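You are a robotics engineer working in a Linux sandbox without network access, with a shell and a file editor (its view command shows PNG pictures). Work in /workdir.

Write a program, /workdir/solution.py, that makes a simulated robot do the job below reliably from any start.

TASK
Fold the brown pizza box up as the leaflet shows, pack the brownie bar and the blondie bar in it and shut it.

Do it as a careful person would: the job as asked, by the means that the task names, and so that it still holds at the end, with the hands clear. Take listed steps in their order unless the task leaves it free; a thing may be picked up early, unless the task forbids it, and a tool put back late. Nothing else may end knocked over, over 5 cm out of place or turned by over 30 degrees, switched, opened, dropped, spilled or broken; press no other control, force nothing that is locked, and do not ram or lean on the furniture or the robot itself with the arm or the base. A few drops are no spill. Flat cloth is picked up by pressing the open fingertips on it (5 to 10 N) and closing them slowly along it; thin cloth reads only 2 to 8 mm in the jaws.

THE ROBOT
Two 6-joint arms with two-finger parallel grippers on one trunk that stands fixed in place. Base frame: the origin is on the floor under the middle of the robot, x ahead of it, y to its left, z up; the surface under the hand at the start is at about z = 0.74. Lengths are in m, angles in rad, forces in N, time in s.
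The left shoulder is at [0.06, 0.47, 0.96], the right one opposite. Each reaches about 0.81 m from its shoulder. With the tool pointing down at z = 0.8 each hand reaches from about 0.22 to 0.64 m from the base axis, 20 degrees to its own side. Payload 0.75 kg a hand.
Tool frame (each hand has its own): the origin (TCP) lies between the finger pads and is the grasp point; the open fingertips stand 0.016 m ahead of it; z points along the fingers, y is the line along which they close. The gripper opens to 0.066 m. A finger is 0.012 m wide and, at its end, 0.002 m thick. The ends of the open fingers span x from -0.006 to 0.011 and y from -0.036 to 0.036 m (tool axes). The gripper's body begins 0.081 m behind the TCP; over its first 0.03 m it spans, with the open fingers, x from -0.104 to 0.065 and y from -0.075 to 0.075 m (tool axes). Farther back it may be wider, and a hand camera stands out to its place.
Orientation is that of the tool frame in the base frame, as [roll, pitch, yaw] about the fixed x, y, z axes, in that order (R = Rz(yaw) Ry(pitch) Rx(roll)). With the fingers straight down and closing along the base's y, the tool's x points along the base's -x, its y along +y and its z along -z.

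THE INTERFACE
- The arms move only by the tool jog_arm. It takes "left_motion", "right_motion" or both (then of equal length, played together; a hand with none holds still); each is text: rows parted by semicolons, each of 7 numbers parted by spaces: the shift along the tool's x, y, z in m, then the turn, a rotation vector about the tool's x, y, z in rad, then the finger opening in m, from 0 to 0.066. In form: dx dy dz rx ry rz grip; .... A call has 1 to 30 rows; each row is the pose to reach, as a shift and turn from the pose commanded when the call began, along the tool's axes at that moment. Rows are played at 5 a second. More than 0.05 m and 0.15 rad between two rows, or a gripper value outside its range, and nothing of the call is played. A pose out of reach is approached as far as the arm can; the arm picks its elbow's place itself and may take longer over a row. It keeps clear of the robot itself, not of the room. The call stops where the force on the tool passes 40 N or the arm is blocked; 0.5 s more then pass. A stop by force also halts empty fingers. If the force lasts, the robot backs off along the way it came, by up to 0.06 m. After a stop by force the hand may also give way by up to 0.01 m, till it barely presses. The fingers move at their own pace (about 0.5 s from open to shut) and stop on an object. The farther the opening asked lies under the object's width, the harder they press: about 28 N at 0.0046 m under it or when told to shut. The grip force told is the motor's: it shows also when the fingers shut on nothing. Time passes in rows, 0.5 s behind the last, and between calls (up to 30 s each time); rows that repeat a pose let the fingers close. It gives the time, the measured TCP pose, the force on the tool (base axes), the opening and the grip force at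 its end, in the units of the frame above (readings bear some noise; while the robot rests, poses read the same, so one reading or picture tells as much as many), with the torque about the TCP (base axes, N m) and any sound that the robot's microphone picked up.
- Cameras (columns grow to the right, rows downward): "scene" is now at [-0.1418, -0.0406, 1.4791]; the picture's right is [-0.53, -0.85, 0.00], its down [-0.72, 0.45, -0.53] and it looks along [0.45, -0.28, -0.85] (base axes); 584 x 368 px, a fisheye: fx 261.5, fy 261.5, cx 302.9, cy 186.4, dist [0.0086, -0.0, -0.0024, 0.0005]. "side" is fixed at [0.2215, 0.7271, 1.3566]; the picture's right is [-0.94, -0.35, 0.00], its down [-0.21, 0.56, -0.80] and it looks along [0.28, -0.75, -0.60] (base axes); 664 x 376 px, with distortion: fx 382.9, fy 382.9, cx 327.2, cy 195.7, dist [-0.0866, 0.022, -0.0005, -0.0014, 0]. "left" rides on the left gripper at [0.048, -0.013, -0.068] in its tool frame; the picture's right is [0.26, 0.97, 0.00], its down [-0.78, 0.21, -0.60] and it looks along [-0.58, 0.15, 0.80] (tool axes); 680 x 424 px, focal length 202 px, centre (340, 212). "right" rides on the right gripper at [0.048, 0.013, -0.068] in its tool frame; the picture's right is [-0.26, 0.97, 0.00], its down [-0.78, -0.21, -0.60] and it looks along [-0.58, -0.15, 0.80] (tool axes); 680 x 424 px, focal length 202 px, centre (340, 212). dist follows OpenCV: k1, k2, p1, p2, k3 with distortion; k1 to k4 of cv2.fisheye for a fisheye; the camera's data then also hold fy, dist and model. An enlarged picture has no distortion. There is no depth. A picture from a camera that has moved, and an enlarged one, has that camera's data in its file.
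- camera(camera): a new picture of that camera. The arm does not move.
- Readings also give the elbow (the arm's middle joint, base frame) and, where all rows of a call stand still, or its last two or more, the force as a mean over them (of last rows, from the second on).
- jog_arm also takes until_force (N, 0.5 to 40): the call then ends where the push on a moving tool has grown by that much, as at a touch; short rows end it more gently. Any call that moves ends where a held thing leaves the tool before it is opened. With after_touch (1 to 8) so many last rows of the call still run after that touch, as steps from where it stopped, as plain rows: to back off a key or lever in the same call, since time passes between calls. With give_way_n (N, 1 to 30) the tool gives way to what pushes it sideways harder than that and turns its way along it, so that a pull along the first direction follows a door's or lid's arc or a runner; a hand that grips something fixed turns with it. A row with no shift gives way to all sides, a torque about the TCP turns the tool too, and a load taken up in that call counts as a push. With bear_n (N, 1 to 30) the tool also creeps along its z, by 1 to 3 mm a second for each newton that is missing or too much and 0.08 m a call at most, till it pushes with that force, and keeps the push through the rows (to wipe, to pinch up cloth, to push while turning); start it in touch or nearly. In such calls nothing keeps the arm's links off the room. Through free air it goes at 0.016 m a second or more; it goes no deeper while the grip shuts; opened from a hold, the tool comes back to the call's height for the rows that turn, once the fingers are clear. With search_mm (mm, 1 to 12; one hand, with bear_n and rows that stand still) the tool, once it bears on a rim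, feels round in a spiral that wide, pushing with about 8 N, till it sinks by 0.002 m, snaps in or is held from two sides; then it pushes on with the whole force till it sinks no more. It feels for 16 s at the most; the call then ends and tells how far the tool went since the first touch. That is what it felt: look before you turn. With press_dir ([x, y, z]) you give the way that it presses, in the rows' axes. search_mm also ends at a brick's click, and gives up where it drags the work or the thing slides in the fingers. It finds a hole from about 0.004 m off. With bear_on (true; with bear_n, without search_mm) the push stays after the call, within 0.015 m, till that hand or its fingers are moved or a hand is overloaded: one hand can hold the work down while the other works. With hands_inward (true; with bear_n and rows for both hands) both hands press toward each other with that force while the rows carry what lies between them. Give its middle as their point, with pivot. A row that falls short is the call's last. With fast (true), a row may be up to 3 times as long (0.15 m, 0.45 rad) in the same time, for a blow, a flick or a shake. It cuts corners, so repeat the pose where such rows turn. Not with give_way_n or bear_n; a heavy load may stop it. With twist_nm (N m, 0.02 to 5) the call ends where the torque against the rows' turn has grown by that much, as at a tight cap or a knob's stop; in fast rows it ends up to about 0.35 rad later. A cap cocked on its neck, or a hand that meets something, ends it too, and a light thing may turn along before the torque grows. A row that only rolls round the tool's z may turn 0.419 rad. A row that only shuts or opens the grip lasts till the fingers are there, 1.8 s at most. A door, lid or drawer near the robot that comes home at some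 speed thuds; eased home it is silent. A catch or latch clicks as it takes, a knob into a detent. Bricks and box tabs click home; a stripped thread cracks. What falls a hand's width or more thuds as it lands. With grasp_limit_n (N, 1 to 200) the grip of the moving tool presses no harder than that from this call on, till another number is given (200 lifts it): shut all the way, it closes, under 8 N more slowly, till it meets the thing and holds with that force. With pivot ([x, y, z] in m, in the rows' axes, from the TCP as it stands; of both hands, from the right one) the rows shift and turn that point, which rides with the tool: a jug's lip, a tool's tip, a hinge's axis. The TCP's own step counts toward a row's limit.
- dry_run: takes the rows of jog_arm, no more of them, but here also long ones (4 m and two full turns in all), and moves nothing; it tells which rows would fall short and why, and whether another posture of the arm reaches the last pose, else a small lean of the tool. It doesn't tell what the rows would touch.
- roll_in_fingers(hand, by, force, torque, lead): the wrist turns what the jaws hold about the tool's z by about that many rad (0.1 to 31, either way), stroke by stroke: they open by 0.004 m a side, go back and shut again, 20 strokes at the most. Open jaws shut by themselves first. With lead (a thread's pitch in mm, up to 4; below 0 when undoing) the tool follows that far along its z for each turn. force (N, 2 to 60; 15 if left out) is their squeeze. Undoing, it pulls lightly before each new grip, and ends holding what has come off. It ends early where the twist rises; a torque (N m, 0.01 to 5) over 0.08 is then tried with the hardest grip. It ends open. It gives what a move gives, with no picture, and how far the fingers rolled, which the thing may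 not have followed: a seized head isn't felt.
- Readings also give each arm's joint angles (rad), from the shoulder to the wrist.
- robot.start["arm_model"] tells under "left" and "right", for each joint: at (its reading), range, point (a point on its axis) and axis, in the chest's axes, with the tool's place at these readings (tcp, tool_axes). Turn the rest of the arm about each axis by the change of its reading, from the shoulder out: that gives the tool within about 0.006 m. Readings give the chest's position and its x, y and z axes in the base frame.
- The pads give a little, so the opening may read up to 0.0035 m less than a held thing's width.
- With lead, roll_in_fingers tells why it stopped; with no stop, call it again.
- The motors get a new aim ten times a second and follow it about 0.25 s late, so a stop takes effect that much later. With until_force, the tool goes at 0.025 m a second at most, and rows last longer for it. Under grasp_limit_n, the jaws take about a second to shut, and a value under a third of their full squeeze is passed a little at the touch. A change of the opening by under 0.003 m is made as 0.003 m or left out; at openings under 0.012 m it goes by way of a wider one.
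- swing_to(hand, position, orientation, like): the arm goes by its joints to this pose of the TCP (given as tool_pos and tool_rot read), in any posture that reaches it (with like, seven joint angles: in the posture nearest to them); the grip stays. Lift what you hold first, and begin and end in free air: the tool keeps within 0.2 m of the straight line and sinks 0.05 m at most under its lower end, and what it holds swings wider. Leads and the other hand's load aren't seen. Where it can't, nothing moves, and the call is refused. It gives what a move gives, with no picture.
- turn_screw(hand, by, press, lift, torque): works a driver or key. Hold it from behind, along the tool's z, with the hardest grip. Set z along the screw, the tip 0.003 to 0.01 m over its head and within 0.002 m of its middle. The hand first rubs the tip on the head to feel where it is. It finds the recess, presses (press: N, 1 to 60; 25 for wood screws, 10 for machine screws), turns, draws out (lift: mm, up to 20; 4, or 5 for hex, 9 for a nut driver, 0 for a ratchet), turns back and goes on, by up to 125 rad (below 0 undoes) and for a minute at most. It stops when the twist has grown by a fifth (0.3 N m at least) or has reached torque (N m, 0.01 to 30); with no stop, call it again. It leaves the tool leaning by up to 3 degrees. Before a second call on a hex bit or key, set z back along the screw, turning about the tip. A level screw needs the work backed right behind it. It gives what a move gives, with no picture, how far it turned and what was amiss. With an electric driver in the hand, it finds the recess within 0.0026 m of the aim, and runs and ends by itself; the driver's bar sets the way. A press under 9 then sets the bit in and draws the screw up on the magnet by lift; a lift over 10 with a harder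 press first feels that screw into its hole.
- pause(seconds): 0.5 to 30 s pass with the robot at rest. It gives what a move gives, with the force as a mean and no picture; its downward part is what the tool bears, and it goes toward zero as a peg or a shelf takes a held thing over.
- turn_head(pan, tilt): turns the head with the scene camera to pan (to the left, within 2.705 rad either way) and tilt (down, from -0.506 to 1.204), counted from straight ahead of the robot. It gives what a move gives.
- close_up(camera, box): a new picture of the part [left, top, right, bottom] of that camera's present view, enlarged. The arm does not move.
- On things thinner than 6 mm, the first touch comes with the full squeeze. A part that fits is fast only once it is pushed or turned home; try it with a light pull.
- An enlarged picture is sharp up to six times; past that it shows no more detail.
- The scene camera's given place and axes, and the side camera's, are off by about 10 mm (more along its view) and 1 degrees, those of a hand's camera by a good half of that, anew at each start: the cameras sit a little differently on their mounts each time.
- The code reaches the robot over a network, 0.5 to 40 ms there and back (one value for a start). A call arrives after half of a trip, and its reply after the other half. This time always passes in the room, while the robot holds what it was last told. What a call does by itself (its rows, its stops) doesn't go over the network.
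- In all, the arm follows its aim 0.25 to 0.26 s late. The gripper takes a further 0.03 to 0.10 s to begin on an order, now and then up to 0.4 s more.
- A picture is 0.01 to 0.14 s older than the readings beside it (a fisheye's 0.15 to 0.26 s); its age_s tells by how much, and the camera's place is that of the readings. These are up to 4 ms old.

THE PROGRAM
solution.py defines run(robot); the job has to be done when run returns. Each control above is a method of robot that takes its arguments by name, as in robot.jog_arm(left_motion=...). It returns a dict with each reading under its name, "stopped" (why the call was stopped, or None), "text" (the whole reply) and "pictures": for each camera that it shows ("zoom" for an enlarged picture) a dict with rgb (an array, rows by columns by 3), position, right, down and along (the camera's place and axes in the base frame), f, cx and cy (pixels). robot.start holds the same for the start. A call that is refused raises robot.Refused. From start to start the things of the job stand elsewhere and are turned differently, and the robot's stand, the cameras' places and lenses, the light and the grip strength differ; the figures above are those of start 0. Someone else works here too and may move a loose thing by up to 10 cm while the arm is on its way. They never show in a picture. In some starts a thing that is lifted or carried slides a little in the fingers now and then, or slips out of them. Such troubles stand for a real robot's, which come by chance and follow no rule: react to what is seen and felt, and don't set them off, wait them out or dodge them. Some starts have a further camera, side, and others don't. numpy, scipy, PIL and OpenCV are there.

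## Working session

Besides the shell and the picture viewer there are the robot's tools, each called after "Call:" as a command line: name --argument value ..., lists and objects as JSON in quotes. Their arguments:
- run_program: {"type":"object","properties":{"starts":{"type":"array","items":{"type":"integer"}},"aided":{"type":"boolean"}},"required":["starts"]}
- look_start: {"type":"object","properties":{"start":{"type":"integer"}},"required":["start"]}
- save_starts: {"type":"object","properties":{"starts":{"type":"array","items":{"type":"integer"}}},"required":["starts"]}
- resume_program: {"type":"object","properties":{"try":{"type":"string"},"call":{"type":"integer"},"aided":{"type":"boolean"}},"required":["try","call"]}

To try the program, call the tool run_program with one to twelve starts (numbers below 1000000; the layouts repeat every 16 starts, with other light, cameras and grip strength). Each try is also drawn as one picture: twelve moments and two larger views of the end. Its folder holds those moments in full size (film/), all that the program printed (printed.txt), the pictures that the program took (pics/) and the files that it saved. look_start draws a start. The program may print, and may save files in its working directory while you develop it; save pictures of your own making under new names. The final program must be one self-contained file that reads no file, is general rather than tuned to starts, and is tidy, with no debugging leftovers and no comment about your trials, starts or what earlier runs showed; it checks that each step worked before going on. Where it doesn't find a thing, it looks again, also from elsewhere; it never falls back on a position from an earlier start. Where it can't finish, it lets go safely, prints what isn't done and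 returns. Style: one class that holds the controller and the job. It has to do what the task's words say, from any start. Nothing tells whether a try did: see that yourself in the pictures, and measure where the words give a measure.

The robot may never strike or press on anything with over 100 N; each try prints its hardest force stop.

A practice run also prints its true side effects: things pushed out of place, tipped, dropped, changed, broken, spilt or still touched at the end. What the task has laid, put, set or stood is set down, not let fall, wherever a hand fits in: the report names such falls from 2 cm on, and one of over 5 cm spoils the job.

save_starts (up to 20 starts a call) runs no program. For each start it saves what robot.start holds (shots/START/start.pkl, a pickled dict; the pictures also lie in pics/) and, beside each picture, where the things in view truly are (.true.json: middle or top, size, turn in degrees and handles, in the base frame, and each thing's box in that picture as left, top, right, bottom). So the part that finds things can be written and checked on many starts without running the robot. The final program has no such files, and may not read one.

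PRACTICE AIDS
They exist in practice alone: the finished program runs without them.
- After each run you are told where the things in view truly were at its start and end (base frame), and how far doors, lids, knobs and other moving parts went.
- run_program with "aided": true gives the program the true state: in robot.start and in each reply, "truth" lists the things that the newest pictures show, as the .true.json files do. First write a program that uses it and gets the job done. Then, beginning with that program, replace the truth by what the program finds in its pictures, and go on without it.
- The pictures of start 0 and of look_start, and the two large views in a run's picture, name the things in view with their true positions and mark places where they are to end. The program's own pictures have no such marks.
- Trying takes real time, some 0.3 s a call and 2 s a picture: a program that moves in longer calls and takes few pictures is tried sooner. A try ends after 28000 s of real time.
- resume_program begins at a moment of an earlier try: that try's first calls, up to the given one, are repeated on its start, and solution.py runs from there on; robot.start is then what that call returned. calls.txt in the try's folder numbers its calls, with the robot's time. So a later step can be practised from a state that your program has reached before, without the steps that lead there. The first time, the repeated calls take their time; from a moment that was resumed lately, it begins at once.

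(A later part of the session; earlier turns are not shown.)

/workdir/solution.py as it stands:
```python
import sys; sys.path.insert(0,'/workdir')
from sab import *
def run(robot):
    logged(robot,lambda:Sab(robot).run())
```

```bash
cd /workdir && ls -la && wc -l job.py && cat build.py
```

```text
total 892
drwxr-xr-x   8 agent agent  4096 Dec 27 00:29 .
drwxr-xr-x  22 root  root   4096 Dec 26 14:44 ..
drwxr-xr-x   2 agent agent  4096 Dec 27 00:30 __pycache__
-rw-r--r--   1 agent agent  1150 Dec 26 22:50 bat.py
-rw-r--r--   1 agent agent  1788 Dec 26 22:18 build.py
-rw-r--r--   1 agent agent  2005 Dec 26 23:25 col.py
-rw-r--r--   1 agent agent  8717 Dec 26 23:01 dev.py
-rw-r--r--   1 agent agent   396 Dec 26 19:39 e.py
-rw-r--r--   1 agent agent 33374 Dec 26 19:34 edit1.py
-rw-r--r--   1 agent agent  5747 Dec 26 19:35 edit2.py
-rw-r--r--   1 agent agent 25702 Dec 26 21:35 edit3.py
-rw-r--r--   1 agent agent  1410 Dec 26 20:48 ev.py
-rw-r--r--   1 agent agent  1100 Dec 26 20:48 evs.py
-rw-r--r--   1 agent agent 81385 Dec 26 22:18 final.py
-rw-r--r--   1 agent agent 81385 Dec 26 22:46 final_v1.py
-rw-r--r--   1 agent agent  4184 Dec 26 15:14 fing.py
-rw-r--r--   1 agent agent  3512 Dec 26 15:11 flat0.py
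-rw-r--r--   1 agent agent  1403 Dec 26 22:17 fv.py
-rw-r--r--   1 agent agent  1011 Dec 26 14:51 geo.py
-rw-r--r--   1 agent agent 85418 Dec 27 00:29 job.py
-rw-r--r--   1 agent agent 62480 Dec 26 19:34 job_v1.py
-rw-r--r--   1 agent agent 75496 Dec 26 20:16 job_v2.py
-rw-r--r--   1 agent agent 80123 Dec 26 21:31 job_v3.py
-rw-r--r--   1 agent agent 83475 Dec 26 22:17 job_v4.py
-rw-r--r--   1 agent agent   925 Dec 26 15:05 kin0.py
-rw-r--r--   1 agent agent  1169 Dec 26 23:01 lg.py
-rw-r--r--   1 agent agent  3790 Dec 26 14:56 lib0.py
-rw-r--r--   1 agent agent  7673 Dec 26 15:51 lib1.py
-rwxr-xr-x   1 agent agent   285 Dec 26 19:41 mk.sh
-rw-r--r--   1 agent agent  4616 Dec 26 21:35 mock.py
-rw-r--r--   1 agent agent   873 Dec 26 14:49 mont.py
drwxr-xr-x   2 agent agent  4096 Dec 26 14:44 pics
-rw-r--r--   1 agent agent   383 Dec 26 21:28 raw.py
-rw-r--r--   1 agent agent  1025 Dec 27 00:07 rl.py
drwxr-xr-x 105 agent agent  4096 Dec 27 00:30 runs
-rw-r--r--   1 agent agent  1464 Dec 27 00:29 sab.py
-rw-r--r--   1 agent agent   965 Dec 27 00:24 shf.py
drwxr-xr-x  38 agent agent  4096 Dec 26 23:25 shots
-rw-r--r--   1 agent agent   654 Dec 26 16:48 show.py
-rw-r--r--   1 agent agent   118 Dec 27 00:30 solution.py
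-rw-r--r--   1 agent agent   770 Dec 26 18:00 srch.py
drwxr-xr-x   3 agent agent  4096 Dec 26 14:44 start0
-rw-r--r--   1 agent agent  1365 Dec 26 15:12 t1.py
-rw-r--r--   1 agent agent   318 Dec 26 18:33 t10.py
-rw-r--r--   1 agent agent   683 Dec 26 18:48 t11.py
-rw-r--r--   1 agent agent   663 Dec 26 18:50 t12.py
-rw-r--r--   1 agent agent   653 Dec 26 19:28 t13.py
-rw-r--r--   1 agent agent   785 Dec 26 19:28 t14.py
-rw-r--r--   1 agent agent  1831 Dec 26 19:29 t15.py
-rw-r--r--   1 agent agent  1526 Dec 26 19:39 t16.py
-rw-r--r--   1 agent agent   939 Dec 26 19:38 t17.py
-rw-r--r--   1 agent agent   344 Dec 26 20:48 t18.py
-rw-r--r--   1 agent agent   477 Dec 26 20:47 t19.py
-rw-r--r--   1 agent agent  1589 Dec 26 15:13 t2.py
-rw-r--r--   1 agent agent   671 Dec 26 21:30 t20.py
-rw-r--r--   1 agent agent   360 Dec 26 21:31 t21.py
-rw-r--r--   1 agent agent  1351 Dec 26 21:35 t22.py
-rw-r--r--   1 agent agent   439 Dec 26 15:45 t3.py
-rw-r--r--   1 agent agent   598 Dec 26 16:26 t4.py
-rw-r--r--   1 agent agent   978 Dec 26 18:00 t5.py
-rw-r--r--   1 agent agent   694 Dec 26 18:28 t6.py
-rw-r--r--   1 agent agent   366 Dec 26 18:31 t7.py
-rw-r--r--   1 agent agent  1082 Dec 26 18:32 t8.py
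-rw-r--r--   1 agent agent   552 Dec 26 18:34 t9.py
-rw-r--r--   1 agent agent   774 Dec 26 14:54 tile.py
drwxr-xr-x   2 agent agent 12288 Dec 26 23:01 tmp
-rw-r--r--   1 agent agent   774 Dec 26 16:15 top.py
-rw-r--r--   1 agent agent   630 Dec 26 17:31 vis.py
1646 job.py
"""job.py -> solution.py (tidy final); `build.py dev` writes the dev stub instead"""
import sys,re,ast,subprocess
if sys.argv[1:]==['dev']:
    open('/workdir/solution.py','w').write("import sys; sys.path.insert(0,'/workdir')\nfrom dev import *\ndef run(robot):\n    logged(robot,lambda:Dev(robot).run())\n"); sys.exit()
out=[]
for l in open('/workdir/job.py').read().split('\n'):
    t=l.strip()
    if t.startswith(('self.note','self.save(')) or t.endswith('# dev'): continue
    out.append(l.replace('def run(self, first=0):','def run(self):'))
s='\n'.join(out).rstrip()+'\n\n\ndef run(robot):\n    PizzaBoxPacker(robot).run()\n'
compile(s,'solution','exec'); assert 'note' not in s.replace('denote','') and 'truth' not in s
open('/workdir/solution.py','w').write(s); open('/workdir/final.py','w').write(s)
# unused names
tree=ast.parse(s); loads={n.id for n in ast.walk(tree) if isinstance(n,ast.Name) and isinstance(n.ctx,ast.Load)}|{n.attr for n in ast.walk(tree) if isinstance(n,ast.Attribute) and isinstance(n.ctx,ast.Load)}
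for f in ast.walk(tree):
    if isinstance(f,ast.FunctionDef):
        if f.name not in loads and f.name not in('__init__','run'): print('unused function',f.name)
        L={n.id for n in ast.walk(f) if isinstance(n,ast.Name) and isinstance(n.ctx,ast.Load)}
        for n in ast.walk(f):
            k=n.id if isinstance(n,ast.Name) and isinstance(n.ctx,ast.Store) else n.arg if isinstance(n,ast.arg) else None
            if k and k not in L and k not in('_','self'): print('unused',k,'in',f.name)
for n in tree.body:
    if isinstance(n,ast.Assign):
        for m in ast.walk(n.targets[0]):
            if isinstance(m,ast.Name) and m.id not in loads: print('unused constant',m.id)
print(len(s.split('\n')),'lines; longest',max(map(len,s.split('\n'))))
```

```bash
cd /workdir && sed -n 1,560p job.py
```

```text
"""Folds a flat pizza box, packs two bars into it and shuts it.

Lengths are in mm and fold angles in degrees. The box's frame has its origin under the middle of
the floor panel, u across the blank (away from the robot), v toward the lid and z up.
"""
import itertools
import re
from types import SimpleNamespace

import cv2
import numpy as np
from scipy.ndimage import gaussian_filter1d, map_coordinates
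from scipy.optimize import least_squares
from scipy.spatial import cKDTree
from scipy.spatial.transform import Rotation

U, V, Z = np.eye(3)
NONE = np.zeros(3)
TABLE = 740.0

# The arms: joint ranges, and how the soft joints sag, stick and yield.
JOINT_LOW = np.array([-3.05, -1.81, 0.33, -3.05, -1.83, -3.05])
JOINT_HIGH = np.array([3.05, 1.22, 3.1, 3.05, 2.2, 3.05])
JOINT_SAG = np.array([0, 17, 11, 0, 2, 0]) * 1e-3
JOINT_STICK = np.array([6, 14, 8, 5, 5, 6]) * 1e-3
JOINT_STIFFNESS = np.array([75.0, 250, 240, 70, 90, 30])
FLANGE = np.array([[0.0, 0, 1], [0, 1, 0], [-1, 0, 0]])
OPEN = 66.0
TIP = np.array([1.5, 0, 16])
UPRIGHT = np.array([0, 0, 0, 0, 1.5, 0])
HAND = np.array([(x, y * side, z) for x, y, z in ((66, 28, -64), (66, 28, -100), (35, 75, -81), (-104, 22, -81)) for side in (-1, 1)])
PLATE = (180, 833)

# The blank: panel -> (parent, outline). The outline's first and last corners lie on its hinge.
CARD = 1.8
PANELS = {
    'floor': (None, [(-91, -94.6), (91, -94.6), (91, 94.6), (-91, 94.6)]),
    'front': ('floor', [(-91, -94.6), (-91, -146.6), (91, -146.6), (91, -94.6)]),
    'top': ('front', [(-88.5, -146.6), (-88.5, -151.3), (88.5, -151.3), (88.5, -146.6)]),
    'inner': ('top', [(-88.5, -151.3), (-85.5, -202.3), (-67, -202.3), (-66, -204.5), (-33, -204.5),
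                      (-32, -202.3), (32, -202.3), (33, -204.5), (66, -204.5), (67, -202.3),
                      (85.5, -202.3), (88.5, -151.3)]),
    'back': ('floor', [(91, 94.6), (91, 146.7), (-91, 146.7), (-91, 94.6)]),
    'lid': ('back', [(87.6, 146.7), (87.6, 329.3), (-87.6, 329.3), (-87.6, 146.7)]),
    'flap': ('lid', [(83.5, 329.3), (71.5, 374.3), (-71.5, 374.3), (-83.5, 329.3)]),
    'far side': ('floor', [(91, -92.1), (143, -92.1), (143, 92.1), (91, 92.1)]),
    'far front ear': ('far side', [(93, -92.1), (93, -152.5), (131.5, -152.5), (141.5, -133), (141.5, -92.1)]),
    'far back ear': ('far side', [(141.5, 92.1), (141.5, 130), (131.5, 149), (93, 149), (93, 92.1)]),
    'far wing': ('lid', [(87.6, 151.5), (96, 153), (106, 159.5), (114, 168), (122, 181), (132.5, 201),
                         (132.5, 307.3), (87.6, 325)]),
}
PANELS.update({name.replace('far', 'near'): (parent.replace('far', 'near'), [(-u, v) for u, v in outline[::-1]])
               for name, (parent, outline) in PANELS.items() if 'far' in name})
NUMBERS = {name: number for number, name in enumerate(PANELS)}
SLOTS = [np.array([(31.5 * k, -89), (68.5 * k, -92.5)]) for k in (-1, 1)]
SIDES = {'near': -1, 'far': 1}

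# Where both arms reach the walls, and the lid, best: x, y and turn.
WALL_WORK = np.array([402.0, 8, 4])
LID_WORK = np.array([415.0, -35, 10])
GAZES = ((0.05, 0.95), (-0.35, 0.95), (0.35, 0.95))
# The way of the finger that swings the lid over: its distance from the hinge, the back wall's and the lid's angle.
LID_SWING = ((168, 40, 10), (168, 50, 12), (165, 60, 16), (160, 70, 22), (100, 76, 24), (52, 83, 26), (54, 90, 30),
             (56, 91, 36), (60, 91, 45), (64, 91, 51), (68, 91, 57), (72, 90, 64))

# The way of the two fingertips that roll the inner wall over: v and z of the one on it and of the one behind the front wall.
ROLL = ((-187, 66, -225, 26), (-148, 76, -182, 38), (-127, 86, -158, 48), (-105, 89, -134, 52), (-85, 88, -114, 48),
        (-73, 83, -108, 44), (-64, 73, -108, 44), (-60, 62, -110, 43), (-60, 53, -112, 42), (-75, 51, -115, 42),
        (-80, 40, -112, 38), (-82, 27, -106, 27), (-85, 17, -100, 17))
# How the front wall and the lid may have come to rest.
FRONT_STATES = [dict(zip(('front', 'top', 'inner'), angles)) for angles in (
    (90, 88, 92), (85, 35, 92), (50, 28, 70), (50, 6, 42), (45, 3, 22), (22, 3, 26), (0, 6, 34), (0, 3, 18), (0, 0, 0))]
LOCKED = {**FRONT_STATES[0], **{name: 89.5 for name in PANELS if re.search('front ear|side', name)}}
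LID_STATES = [dict(zip(('back', 'lid'), angles)) for angles in (
    (88, 92), (88, 85), (88, 77), (85, 62), (70, 50), (45, 36), (45, 20), (30, 8), (10, 5), (0, 0))]

AJAR_STATES = [dict(zip(('back', 'lid', 'flap'), angles)) for angles in (
    (0, 0, 0), (0, 2, 12), (0, 5, 25), (0, 7, 40), (0, 15, 10), (15, 7, 3), (28, 7, 3), (42, 7, 3))]

BAR = np.array([121.0, 51, 20])
BARS = ('brownie', 'blondie')


class Setback(Exception):
    """A move was stopped, or a step did not work."""


def sin(degrees):
    return np.sin(np.radians(degrees))


def cos(degrees):
    return np.cos(np.radians(degrees))


def unit(vector):
    return vector / np.linalg.norm(vector, axis=-1, keepdims=True)


def dot(first, second):
    return np.sum(first * second, -1)


def spin(vector):
    """The rotation matrix of a rotation vector."""
    return cv2.Rodrigues(np.asarray(vector, float))[0]


def turn(axis, degrees):
    return spin(axis * np.radians(degrees))


def spin_of(matrix):
    return Rotation.from_matrix(matrix).as_rotvec()


def tool_axes(fingers, closing):
    """The tool's axes with the fingers along one direction, closing as nearly as may be along another."""
    z = unit(np.asarray(fingers, float))
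    y = unit(closing - z * (z @ closing))
    return np.column_stack([np.cross(y, z), y, z])


def forward(joints, sign):
    """The TCP, the tool's axes and the TCP's Jacobian (m per rad) of the arm on that side."""
    point, axes, hinges = np.array([60, 470.0 * sign, 960]), np.eye(3), []
    links = ((-sign * Z, NONE), (V, (60, 0, 300)), (V, (300, 0, 0)), (-sign * U, NONE), (V, NONE),
             (-sign * U, (199.7, 0, 0)))
    for angle, (axis, link) in zip(joints - [0, 0, np.pi / 2, 0, 0, 0], links):
        hinges.append((axes @ axis, point))
        axes = axes @ spin(axis * angle)
        point = point + axes @ link
    directions, places = np.array(hinges).transpose(1, 0, 2)
    return point, axes @ FLANGE, np.cross(directions, point - places).T / 1000


def inverse(point, axes, sign, near):
    """The joint angles, nearest to the given ones, that put the tool there."""
    wrist = point - axes[:, 2] * 199.7 - [60, 470 * sign, 960]
    upper, kink = np.hypot(60, 300), np.arctan2(60, 300)
    reach = np.clip(np.linalg.norm(wrist), 50, upper + 299.99)
    waist = -sign * np.arctan2(wrist[1], wrist[0])
    shoulder = np.arccos(unit(wrist)[2]) - np.arccos((upper ** 2 + reach ** 2 - 9e4) / (2 * upper * reach)) - kink
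    elbow = np.pi - np.arccos((upper ** 2 + 9e4 - reach ** 2) / (600 * upper)) + kink
    rest = (spin(-sign * waist * Z) @ spin((shoulder + elbow - np.pi / 2) * V)).T @ axes @ FLANGE.T
    postures = [np.array([waist, shoulder, elbow, -sign * np.arctan2(k * rest[1, 0], -k * rest[2, 0]),
                          k * np.arccos(np.clip(rest[0, 0], -1, 1)), -sign * np.arctan2(k * rest[0, 1], k * rest[0, 2])])
                for k in (1, -1)]
    return min(postures, key=lambda joints: abs(joints - near).sum())


def project(view, points):
    """Pixel places of points given in the base frame; NaN behind the camera."""
    x, y, z = np.moveaxis((points - view.place) @ view.axes, -1, 0)
    z = np.where(z > 5, z, np.nan)
    x, y = x / z, y / z
    if view.fisheye is not None:
        radius = np.hypot(x, y) + 1e-9
        angle = np.arctan(radius)
        scale = angle * np.polyval([*view.fisheye[::-1], 1], angle ** 2) / radius
        x, y = x * scale, y * scale
    return np.stack([x, y], -1) * view.focal + view.centre


def moved(view, shift, rotation):
    """A view with its camera shifted and turned."""
    return SimpleNamespace(**{**vars(view), 'place': view.place + shift, 'axes': rotation @ view.axes})


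def is_robot(red, blue):
    """Whether pixels are as dark or as grey as the robot."""
    return (red < 0.25) | (red < 0.55) & (red < 1.15 * blue)


def sample(image, pixels):
    """A picture's values at rows of pixel places; 0 outside it."""
    places = np.float32(np.clip(np.nan_to_num(pixels, nan=-9.0), -9, 9999) - 0.5).reshape(len(pixels), -1, 2)
    return cv2.remap(np.float32(image), places, None, cv2.INTER_LINEAR).reshape(pixels.shape[:-1] + image.shape[2:])


def hinge_of(name):
    """A point on a panel's hinge and the hinge's direction, in the flat blank."""
    first, last = (np.array([*PANELS[name][1][k], CARD / 2]) for k in (0, -1))
    return first, unit(first - last)


def carried_by(name):
    """The numbers of a panel and of all that hang on it."""
    children = [child for child, (parent, _) in PANELS.items() if parent == name]
    return [NUMBERS[name], *itertools.chain(*map(carried_by, children))]


def panel_poses(box, angles):
    """The rotations and the shifts that carry the panels from the flat blank to the base frame."""
    poses = {'floor': (turn(Z, box[2]), np.array([box[0], box[1], TABLE]))}
    for name, (parent, _) in PANELS.items():
        if parent:
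            point, direction = hinge_of(name)
            fold = turn(direction, angles.get(name, 0))
            axes, shift = poses[parent]
            poses[name] = axes @ fold, axes @ (point - fold @ point) + shift
    return [np.array(part) for part in zip(*poses.values())]


def edge_points(poses):
    """Where the points along the blank's edges are in the base frame."""
    axes, shifts = (part[EDGES.panel] for part in poses)
    return np.einsum('nij,nj->ni', axes, EDGES.place) + shifts


def sweep(name, first, last):
    """States in which a fold stands at angles all over a range."""
    return [{name: angle} for angle in np.linspace(first, last, 2 + int(abs(last - first)) // 16)]


def blank_map():
    """The number of the panel at each place of the flat blank, at half a mm a cell; 0 beside it."""
    cells = np.zeros((1600, 800), np.uint8)
    for number, (_, outline) in enumerate(PANELS.values(), 1):
        cv2.fillPoly(cells, [np.int32((np.array(outline) + (200, 400)) * 32 - 8)], number, shift=4)
    return cells


def blank_edges():
    """Points along the blank's cuts and creases: panel number, place, direction and whether a crease."""
    rows = []
    for number, (name, (parent, outline)) in enumerate(PANELS.items()):
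        hinges = [np.array([line[0], line[-1]]) for owner, line in PANELS.values() if owner == name] + SLOTS
        corners = np.array(outline, float)
        for k, (first, last) in enumerate(zip(corners, np.roll(corners, -1, 0))):
            count = int(np.linalg.norm(last - first) / 5)
            for part in (np.arange(count) + 1) / (count + 1):
                place = first + (last - first) * part
                if not any((place > hinge.min(0) - 3).all() and (place < hinge.max(0) + 3).all() for hinge in hinges):
                    rows.append((number, *place, CARD / 2, *unit(last - first), 0, parent and k == len(corners) - 1))
    rows = np.array(rows, float)
    return SimpleNamespace(panel=rows[:, 0].astype(int), place=rows[:, 1:4], along=rows[:, 4:7], crease=rows[:, 7] > 0)


BLANK, EDGES = blank_map(), blank_edges()
PARENTS = np.array([NUMBERS[parent or name] for name, (parent, _) in PANELS.items()])


def blank_panel(places):
    """The panel's number (from 1) at places of the flat blank."""
    cells = np.clip(np.nan_to_num((places[..., :2] + (200, 400)) * 2), 0, (799, 1599)).astype(int)
    return BLANK[cells[..., 1], cells[..., 0]]


def first_panel(poses, eye, points):
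    """Which panel the rays from the eye through points meet first (-1: none), and how far behind them."""
    rays, lengths = unit(points - eye), np.linalg.norm(points - eye, axis=-1)
    panel, depth = np.full(len(points), -1), np.full(len(points), np.inf)
    for number, (axes, shift) in enumerate(zip(*poses)):
        start, ways = (eye - shift) @ axes, rays @ axes
        far = (CARD / 2 - start[2]) / np.where(abs(ways[:, 2]) > 1e-6, ways[:, 2], 1e-6)
        hit = (far > 0) & (far < depth) & (blank_panel(start + ways * far[:, None]) == number + 1)
        panel[hit], depth[hit] = number, far[hit]
    return panel, depth - lengths


def peaks(scores, offsets, floor):
    """For each row of scores, where its best lies and whether that is a clear inner peak."""
    best = scores.argmax(1)
    return offsets[best], (scores.max(1) > floor) & (best > 0) & (best < len(offsets) - 1)


def across(pixels, ahead, seen):
    """The distances of seen places from the lines through pixels and the pixels ahead of them."""
    way, gap = unit(ahead - pixels), seen - pixels
    return np.nan_to_num(gap[:, 0] * way[:, 1] - gap[:, 1] * way[:, 0])


class PizzaBoxPacker:
    """Drives both arms through the whole job."""

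    def __init__(self, robot):
        self.robot = robot
        self.reading = robot.start
        self.box = WALL_WORK
        self.angles = {name: 0.0 for name in PANELS if name != 'floor'}
        self.locked = False
        self.clicks = 0
        self.packed = {}
        self.tints = {'left': [], 'right': [], 'scene': []}
        self.scene_error = NONE, np.eye(3)
        self.overview = None
        self.left, self.right = self.arms = [self.new_arm('left', 1), self.new_arm('right', -1)]

    # ------------------------------------------------------------------ arms

    def new_arm(self, name, sign):
        arm = SimpleNamespace(name=name, sign=sign, offsets=np.zeros(6), mount=np.zeros(6), grip=OPEN)
        self.restart(arm)
        return arm

    def restart(self, arm):
        """Drops an arm's queued rows and plans on from where it stands."""
        arm.aim, arm.rows, arm.force, arm.way = self.joints(arm), [], NONE, np.zeros(6)
        arm.sent = arm.aim - JOINT_SAG

    def other(self, arm):
        return self.left if arm is self.right else self.right

    def call(self, control, **arguments):
        reply = getattr(self.robot, control)(**arguments)
        if 'left_tool_pos' in reply:
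            self.reading = reply
        self.clicks += reply['text'].count('click')
        return reply

    def joints(self, arm):
        """The joint angles as read, refined by the finer reading of the tool's pose."""
        axes = Rotation.from_euler('xyz', self.reading[arm.name + '_tool_rot']).as_matrix()
        coarse = np.delete(self.reading[arm.name + '_joint angles'], 2)
        return inverse(1000 * np.array(self.reading[arm.name + '_tool_pos']), axes, arm.sign, coarse)

    def opening(self, arm):
        return 1000 * self.reading[arm.name + '_grip_width']

    def box_frame(self, box=None):
        x, y, yaw = self.box if box is None else box
        return np.array([x, y, TABLE]), turn(Z, yaw)

    def pose(self, arm, tip=NONE, joints=None):
        """Where a point of the tool is, and the tool's axes, in the box's frame."""
        point, axes, _ = forward((self.joints(arm) if joints is None else joints) + arm.offsets, arm.sign)
        origin, frame = self.box_frame()
        return (point + axes @ tip - origin) @ frame, frame.T @ axes

    def solve(self, arm, point, axes, near=None):
        """The joint angles for a pose of the TCP. At the end of its reach the tool leans a little."""
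        def misses(joints):
            place, turned, _ = forward(joints + arm.offsets, arm.sign)
            return np.append(place - point + (turned - axes) @ TIP, 30 * spin_of(axes.T @ turned))

        origin, frame = self.box_frame()
        point, axes = origin + frame @ point, frame @ axes
        joints = inverse(point, axes, arm.sign, (arm.aim if near is None else near) + arm.offsets) - arm.offsets
        if (joints < JOINT_LOW).any() or (joints > JOINT_HIGH).any():
            joints = least_squares(misses, np.clip(joints, JOINT_LOW + 0.01, JOINT_HIGH - 0.01),
                                   bounds=(JOINT_LOW, JOINT_HIGH), ftol=1e-4).x
            self.note_lean(arm, misses(joints))
            if np.linalg.norm(misses(joints)) > 9:
                raise Setback('a pose is out of reach')
        return joints

    def queue(self, arm, joints, grip, force):
        """Adds a row whose command makes up for the joints' sag and friction and adds a push."""
        arm.way = np.clip(arm.way + (joints - arm.aim) / 0.002, -1, 1)
        arm.aim, arm.grip, arm.force = joints, grip, force
        torque = forward(joints, arm.sign)[2].T @ self.box_frame()[1] @ force
        last = arm.rows[-1][0] if arm.rows else arm.sent
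        command = joints - JOINT_SAG + JOINT_STICK * arm.way + torque / JOINT_STIFFNESS
        (start, start_axes, _), (end, end_axes, _) = forward(last, arm.sign), forward(command, arm.sign)
        rows = 1 + int(max(np.linalg.norm(end - start) / 44, np.linalg.norm(spin_of(start_axes.T @ end_axes)) / 0.146))
        arm.rows += [(row, grip) for row in np.linspace(last, command, rows + 1)[1:]]

    def line(self, arm, point=None, axes=None, tip=TIP, grip=None, force=NONE, step=20.0, rows=1):
        """Queues a straight move of a point of the tool; what is left out stays as it is."""
        start, start_axes = self.pose(arm, tip, arm.aim)
        start_grip, start_force = arm.grip, arm.force
        shift = NONE if point is None else point - start
        twist = NONE if axes is None else spin_of(start_axes.T @ axes)
        widen = 0 if grip is None else grip - start_grip
        rows = int(np.ceil(max(rows, np.linalg.norm(shift) / step, np.linalg.norm(twist) / 0.12,
                               np.linalg.norm(force - start_force) / 4)))
        for part in np.arange(1, rows + 1) / rows:
            now = start_axes @ spin(twist * part)
            self.queue(arm, self.solve(arm, start + shift * part - now @ tip, now), start_grip + widen * part,
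                       start_force + (force - start_force) * part)

    def swing(self, arm, point, axes, tip=TIP, grip=None):
        """Queues a move by the joints through free air."""
        start = arm.aim
        goal = self.solve(arm, point - axes @ tip, axes, near=UPRIGHT)
        places = [forward(start + (goal - start) * part, arm.sign) for part in np.linspace(0, 1, 6)]
        effort = max(max(np.linalg.norm(b[0] - a[0]) / 28, np.linalg.norm(spin_of(a[1].T @ b[1])) / 0.115)
                     for a, b in zip(places, places[1:]))
        rows = int(5 * effort) + 1
        for part in np.arange(1, rows + 1) / rows:
            self.queue(arm, start + (goal - start) * part, arm.grip if grip is None else grip, NONE)

    def motion(self, arm, count):
        """So many of an arm's queued rows as text for jog_arm."""
        start, start_axes, _ = forward(arm.sent, arm.sign)
        texts = []
        for joints, grip in (arm.rows + arm.rows[-1:] * count)[:count]:
            point, axes, _ = forward(joints, arm.sign)
            row = (*(point - start) @ start_axes / 1000, *spin_of(start_axes.T @ axes), np.clip(grip, 0, OPEN) / 1000)
            texts.append(' '.join(f'{value:.6f}' for value in row))
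        return '; '.join(texts)

    def play(self, **options):
        """Plays the queued rows of both arms together. They go on where the jaws merely lost something."""
        while moving := [arm for arm in self.arms if arm.rows]:
            count = min(30, max(len(arm.rows) for arm in moving))
            motions = {arm.name + '_motion': self.motion(arm, count) for arm in moving}
            stop = self.call('jog_arm', **motions, **options)['stopped']
            if not stop:
                for arm in moving:
                    arm.sent, arm.rows = arm.rows[:count][-1][0], arm.rows[count:]
            elif 'held thing' in stop and (row := re.search(r'row (\d+)', stop)):
                for arm in self.arms:
                    rows = arm.rows[int(row[1]) - 1:] or arm.rows[-1:] or [(arm.sent, arm.grip)]
                    arm.sent = self.joints(arm) - JOINT_SAG
                    arm.rows = [((arm.sent + rows[0][0]) / 2, rows[0][1]), *rows]
            else:
                for arm in self.arms:
                    self.restart(arm)
                raise Setback(stop)

    def settle(self, *arms, tries=2):
        """Plays the rows, which end in free air, and corrects what the arms fell short by."""
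        goals = [arm.aim for arm in arms]
        pending = list(zip(arms, goals))
        for _ in range(tries):
            for arm, goal in pending:
                self.queue(arm, goal, arm.grip, NONE)
            self.play()
            for arm, _ in pending:
                reached = self.joints(arm)
                arm.sent, arm.aim = arm.sent + reached - arm.aim, reached
            pending = [(arm, goal) for arm, goal in pending
                       if np.linalg.norm(self.pose(arm, TIP)[0] - self.pose(arm, TIP, goal)[0]) > 1.5]
            if not pending:
                break

    def facing(self, arm, fingers, closing):
        """Tool axes with the jaws along that line and the camera on the shoulder's side."""
        axes = tool_axes(fingers, closing)
        return axes if axes[:, 0] @ self.homeward(arm) > 0 else axes @ turn(Z, 180)

    def homeward(self, arm):
        """The level direction from the box to an arm's shoulder, in the box's frame."""
        origin, frame = self.box_frame()
        return unit((np.array([60, 470 * arm.sign, TABLE]) - origin) @ frame)

    def within_reach(self, arm, point, axes):
        """A place for the fingertips, drawn toward the shoulder as far as it takes to keep the elbow bent."""
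        origin, frame = self.box_frame()
        for step in range(0, 200, 5):
            place = point + step * self.homeward(arm)
            if inverse(origin + frame @ (place - axes @ TIP), frame @ axes, arm.sign, UPRIGHT)[2] > 0.48:
                break
        return place

    def rise(self, arm, height):
        point, axes = self.pose(arm, TIP, arm.aim)
        for level in np.linspace(point[2], height, 1 + max(0, int(np.ceil((height - point[2]) / 40))))[1:]:
            above = np.array([*point[:2], level])
            self.line(arm, self.within_reach(arm, above, axes) if level > 70 else above)

    def skyline(self, first, last):
        """How high the box stands near the way between two points."""
        points = edge_points(panel_poses(NONE, self.angles))
        gaps = np.linalg.norm(points[:, None, :2] - np.linspace(first, last, 12)[:, :2], axis=2).min(1)
        return np.max(points[gaps < 70, 2], initial=TABLE) - TABLE

    def travel(self, arm, point, axes, tip=TIP, grip=None, height=90):
        """Queues a move up, over the box and down to a pose."""
        if height >= 90:
            height = max(height, self.skyline(self.pose(arm, TIP, arm.aim)[0], point) + 35)
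        self.rise(arm, height)
        above = point + Z * max(0, height - point[2]) + axes @ (TIP - tip)
        self.swing(arm, self.within_reach(arm, above, axes), axes, grip=grip)
        self.line(arm, point, axes, tip)

    def park(self, *arms):
        origin, frame = self.box_frame()
        for arm in arms:
            point = (np.array([320, 330 * arm.sign, TABLE + 260]) - origin) @ frame
            self.travel(arm, point, frame.T @ tool_axes(-Z, V), grip=OPEN, height=130)
        self.play()

    def stand_by(self, arm):
        """Takes a hand up and back toward its shoulder, out of the other's way."""
        self.travel(arm, np.array([20, 200 * arm.sign, 140.0]), self.facing(arm, -Z - 0.15 * self.homeward(arm), U))
        self.play()

    def limit_grip(self, arm, newtons):
        self.play()
        self.line(arm)
        self.play(grasp_limit_n=newtons)

    def withdraw(self):
        """Lets go of whatever the hands touch, setting a held bar down first, and parks them."""
        arms = sorted(self.arms, key=lambda arm: -arm.force[2])
        for arm in arms:
            arm.rows, arm.aim, arm.force = [], self.joints(arm), NONE
            arm.grip = 0 if self.holds_bar(arm) else self.opening(arm)
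        for arm in arms:
            self.line(arm, rows=2)
            point, axes = self.pose(arm, TIP)
            if self.holds_bar(arm):
                point[2] = 10
                self.line(arm, point, step=6)
            if point[2] < 200:
                self.line(arm, grip=min(self.opening(arm) + 25, OPEN), rows=4)
                self.line(arm, self.within_reach(arm, point - 55 * axes[:, 2], axes), step=12)
            self.limit_grip(arm, 200)
        self.park(*self.arms)

    # ---------------------------------------------------------------- seeing

    def camera_pose(self, arm, joints, offsets, mount):
        """A hand camera's place and its axes (right, down, along) in the base frame."""
        point, axes, _ = forward(joints + offsets, arm.sign)
        place, camera = self.camera_mount(arm, mount)
        return point + axes @ place, axes @ camera

    def camera_mount(self, arm, mount):
        axes = tool_axes((-0.5767, 0.153 * arm.sign, 0.8025), np.array([0.2562 * arm.sign, 0.9666, 0]))
        return (np.array([47.5, -12.6 * arm.sign, -68]) + mount[:3],
                spin(mount[3:]) @ np.column_stack([axes[:, 1], -axes[:, 0], axes[:, 2]]))

    def view(self, picture, camera, slack):
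        """A picture in shares of the table's white, with its camera's data and how far those may be off
        (mm, degrees). The colour of that white is the usual one of all the camera's pictures."""
        rgb = picture['rgb'] + np.float32(4)
        white = np.median(rgb[rgb[..., 2] >= np.percentile(rgb[..., 2], 88)], 0)
        self.tints[camera].append(white / white[0])
        return SimpleNamespace(
            rgb=rgb / np.float32(white[0] * np.median(self.tints[camera], 0)), exposure=white[0], slack=slack,
            place=1000 * np.array(picture['position']),
            axes=np.column_stack([picture['right'], picture['down'], picture['along']]),
            focal=np.array([picture['f'], picture.get('fy', picture['f'])]),
            centre=np.array([picture['cx'], picture['cy']]),
            fisheye=picture['dist'] if picture.get('model') == 'fisheye' else None)

    def hand_view(self, arm):
        view = self.view(self.call('camera', camera=arm.name)['pictures'][arm.name], arm.name, (2, 0.4))
        view.joints = self.joints(arm)
        view.place, view.axes = self.camera_pose(arm, view.joints, arm.offsets, arm.mount)
        return view

    def scene_view(self, picture):
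        return moved(self.view(picture, 'scene', (3, 0.15)), *self.scene_error)

    def box_view(self):
        """The scene camera's enlarged view of the box and of all the room that its blank takes."""
        pixels = project(self.overview, np.vstack([edge_points(panel_poses(self.box, state)) for state in (self.angles, {})]))
        size = self.overview.rgb.shape[1::-1]
        corners = np.clip([pixels.min(0) - 10, pixels.max(0) + 10], 0, size).astype(int)
        return self.scene_view(self.call('close_up', camera='scene', box=corners.ravel().tolist())['pictures']['zoom'])

    def match_edges(self, view, poses, reach):
        """Finds the box's visible edges in a view, each within so many steps of where it should be.

        A step is a pixel, or 0.9 mm if that is more. An edge shows as a change of colour against the
        table, as a dark groove where it is a flat crease, as a light line where it is cut and faces up,
        and otherwise as a change of shade.
        """
        axes, shifts = poses
        points, own = edge_points(poses), axes[EDGES.panel]
        along, normal = np.einsum('nij,nj->ni', own, EDGES.along), own[:, :, 2]
        outward, rays = np.cross(along, normal), unit(points - view.place)
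        step = np.maximum(np.linalg.norm(points - view.place, axis=1) / view.focal[0], 0.9)[:, None]
        sideways = unit(np.cross(rays, along))
        sideways *= np.sign(dot(sideways, outward) + 1e-9)[:, None]
```

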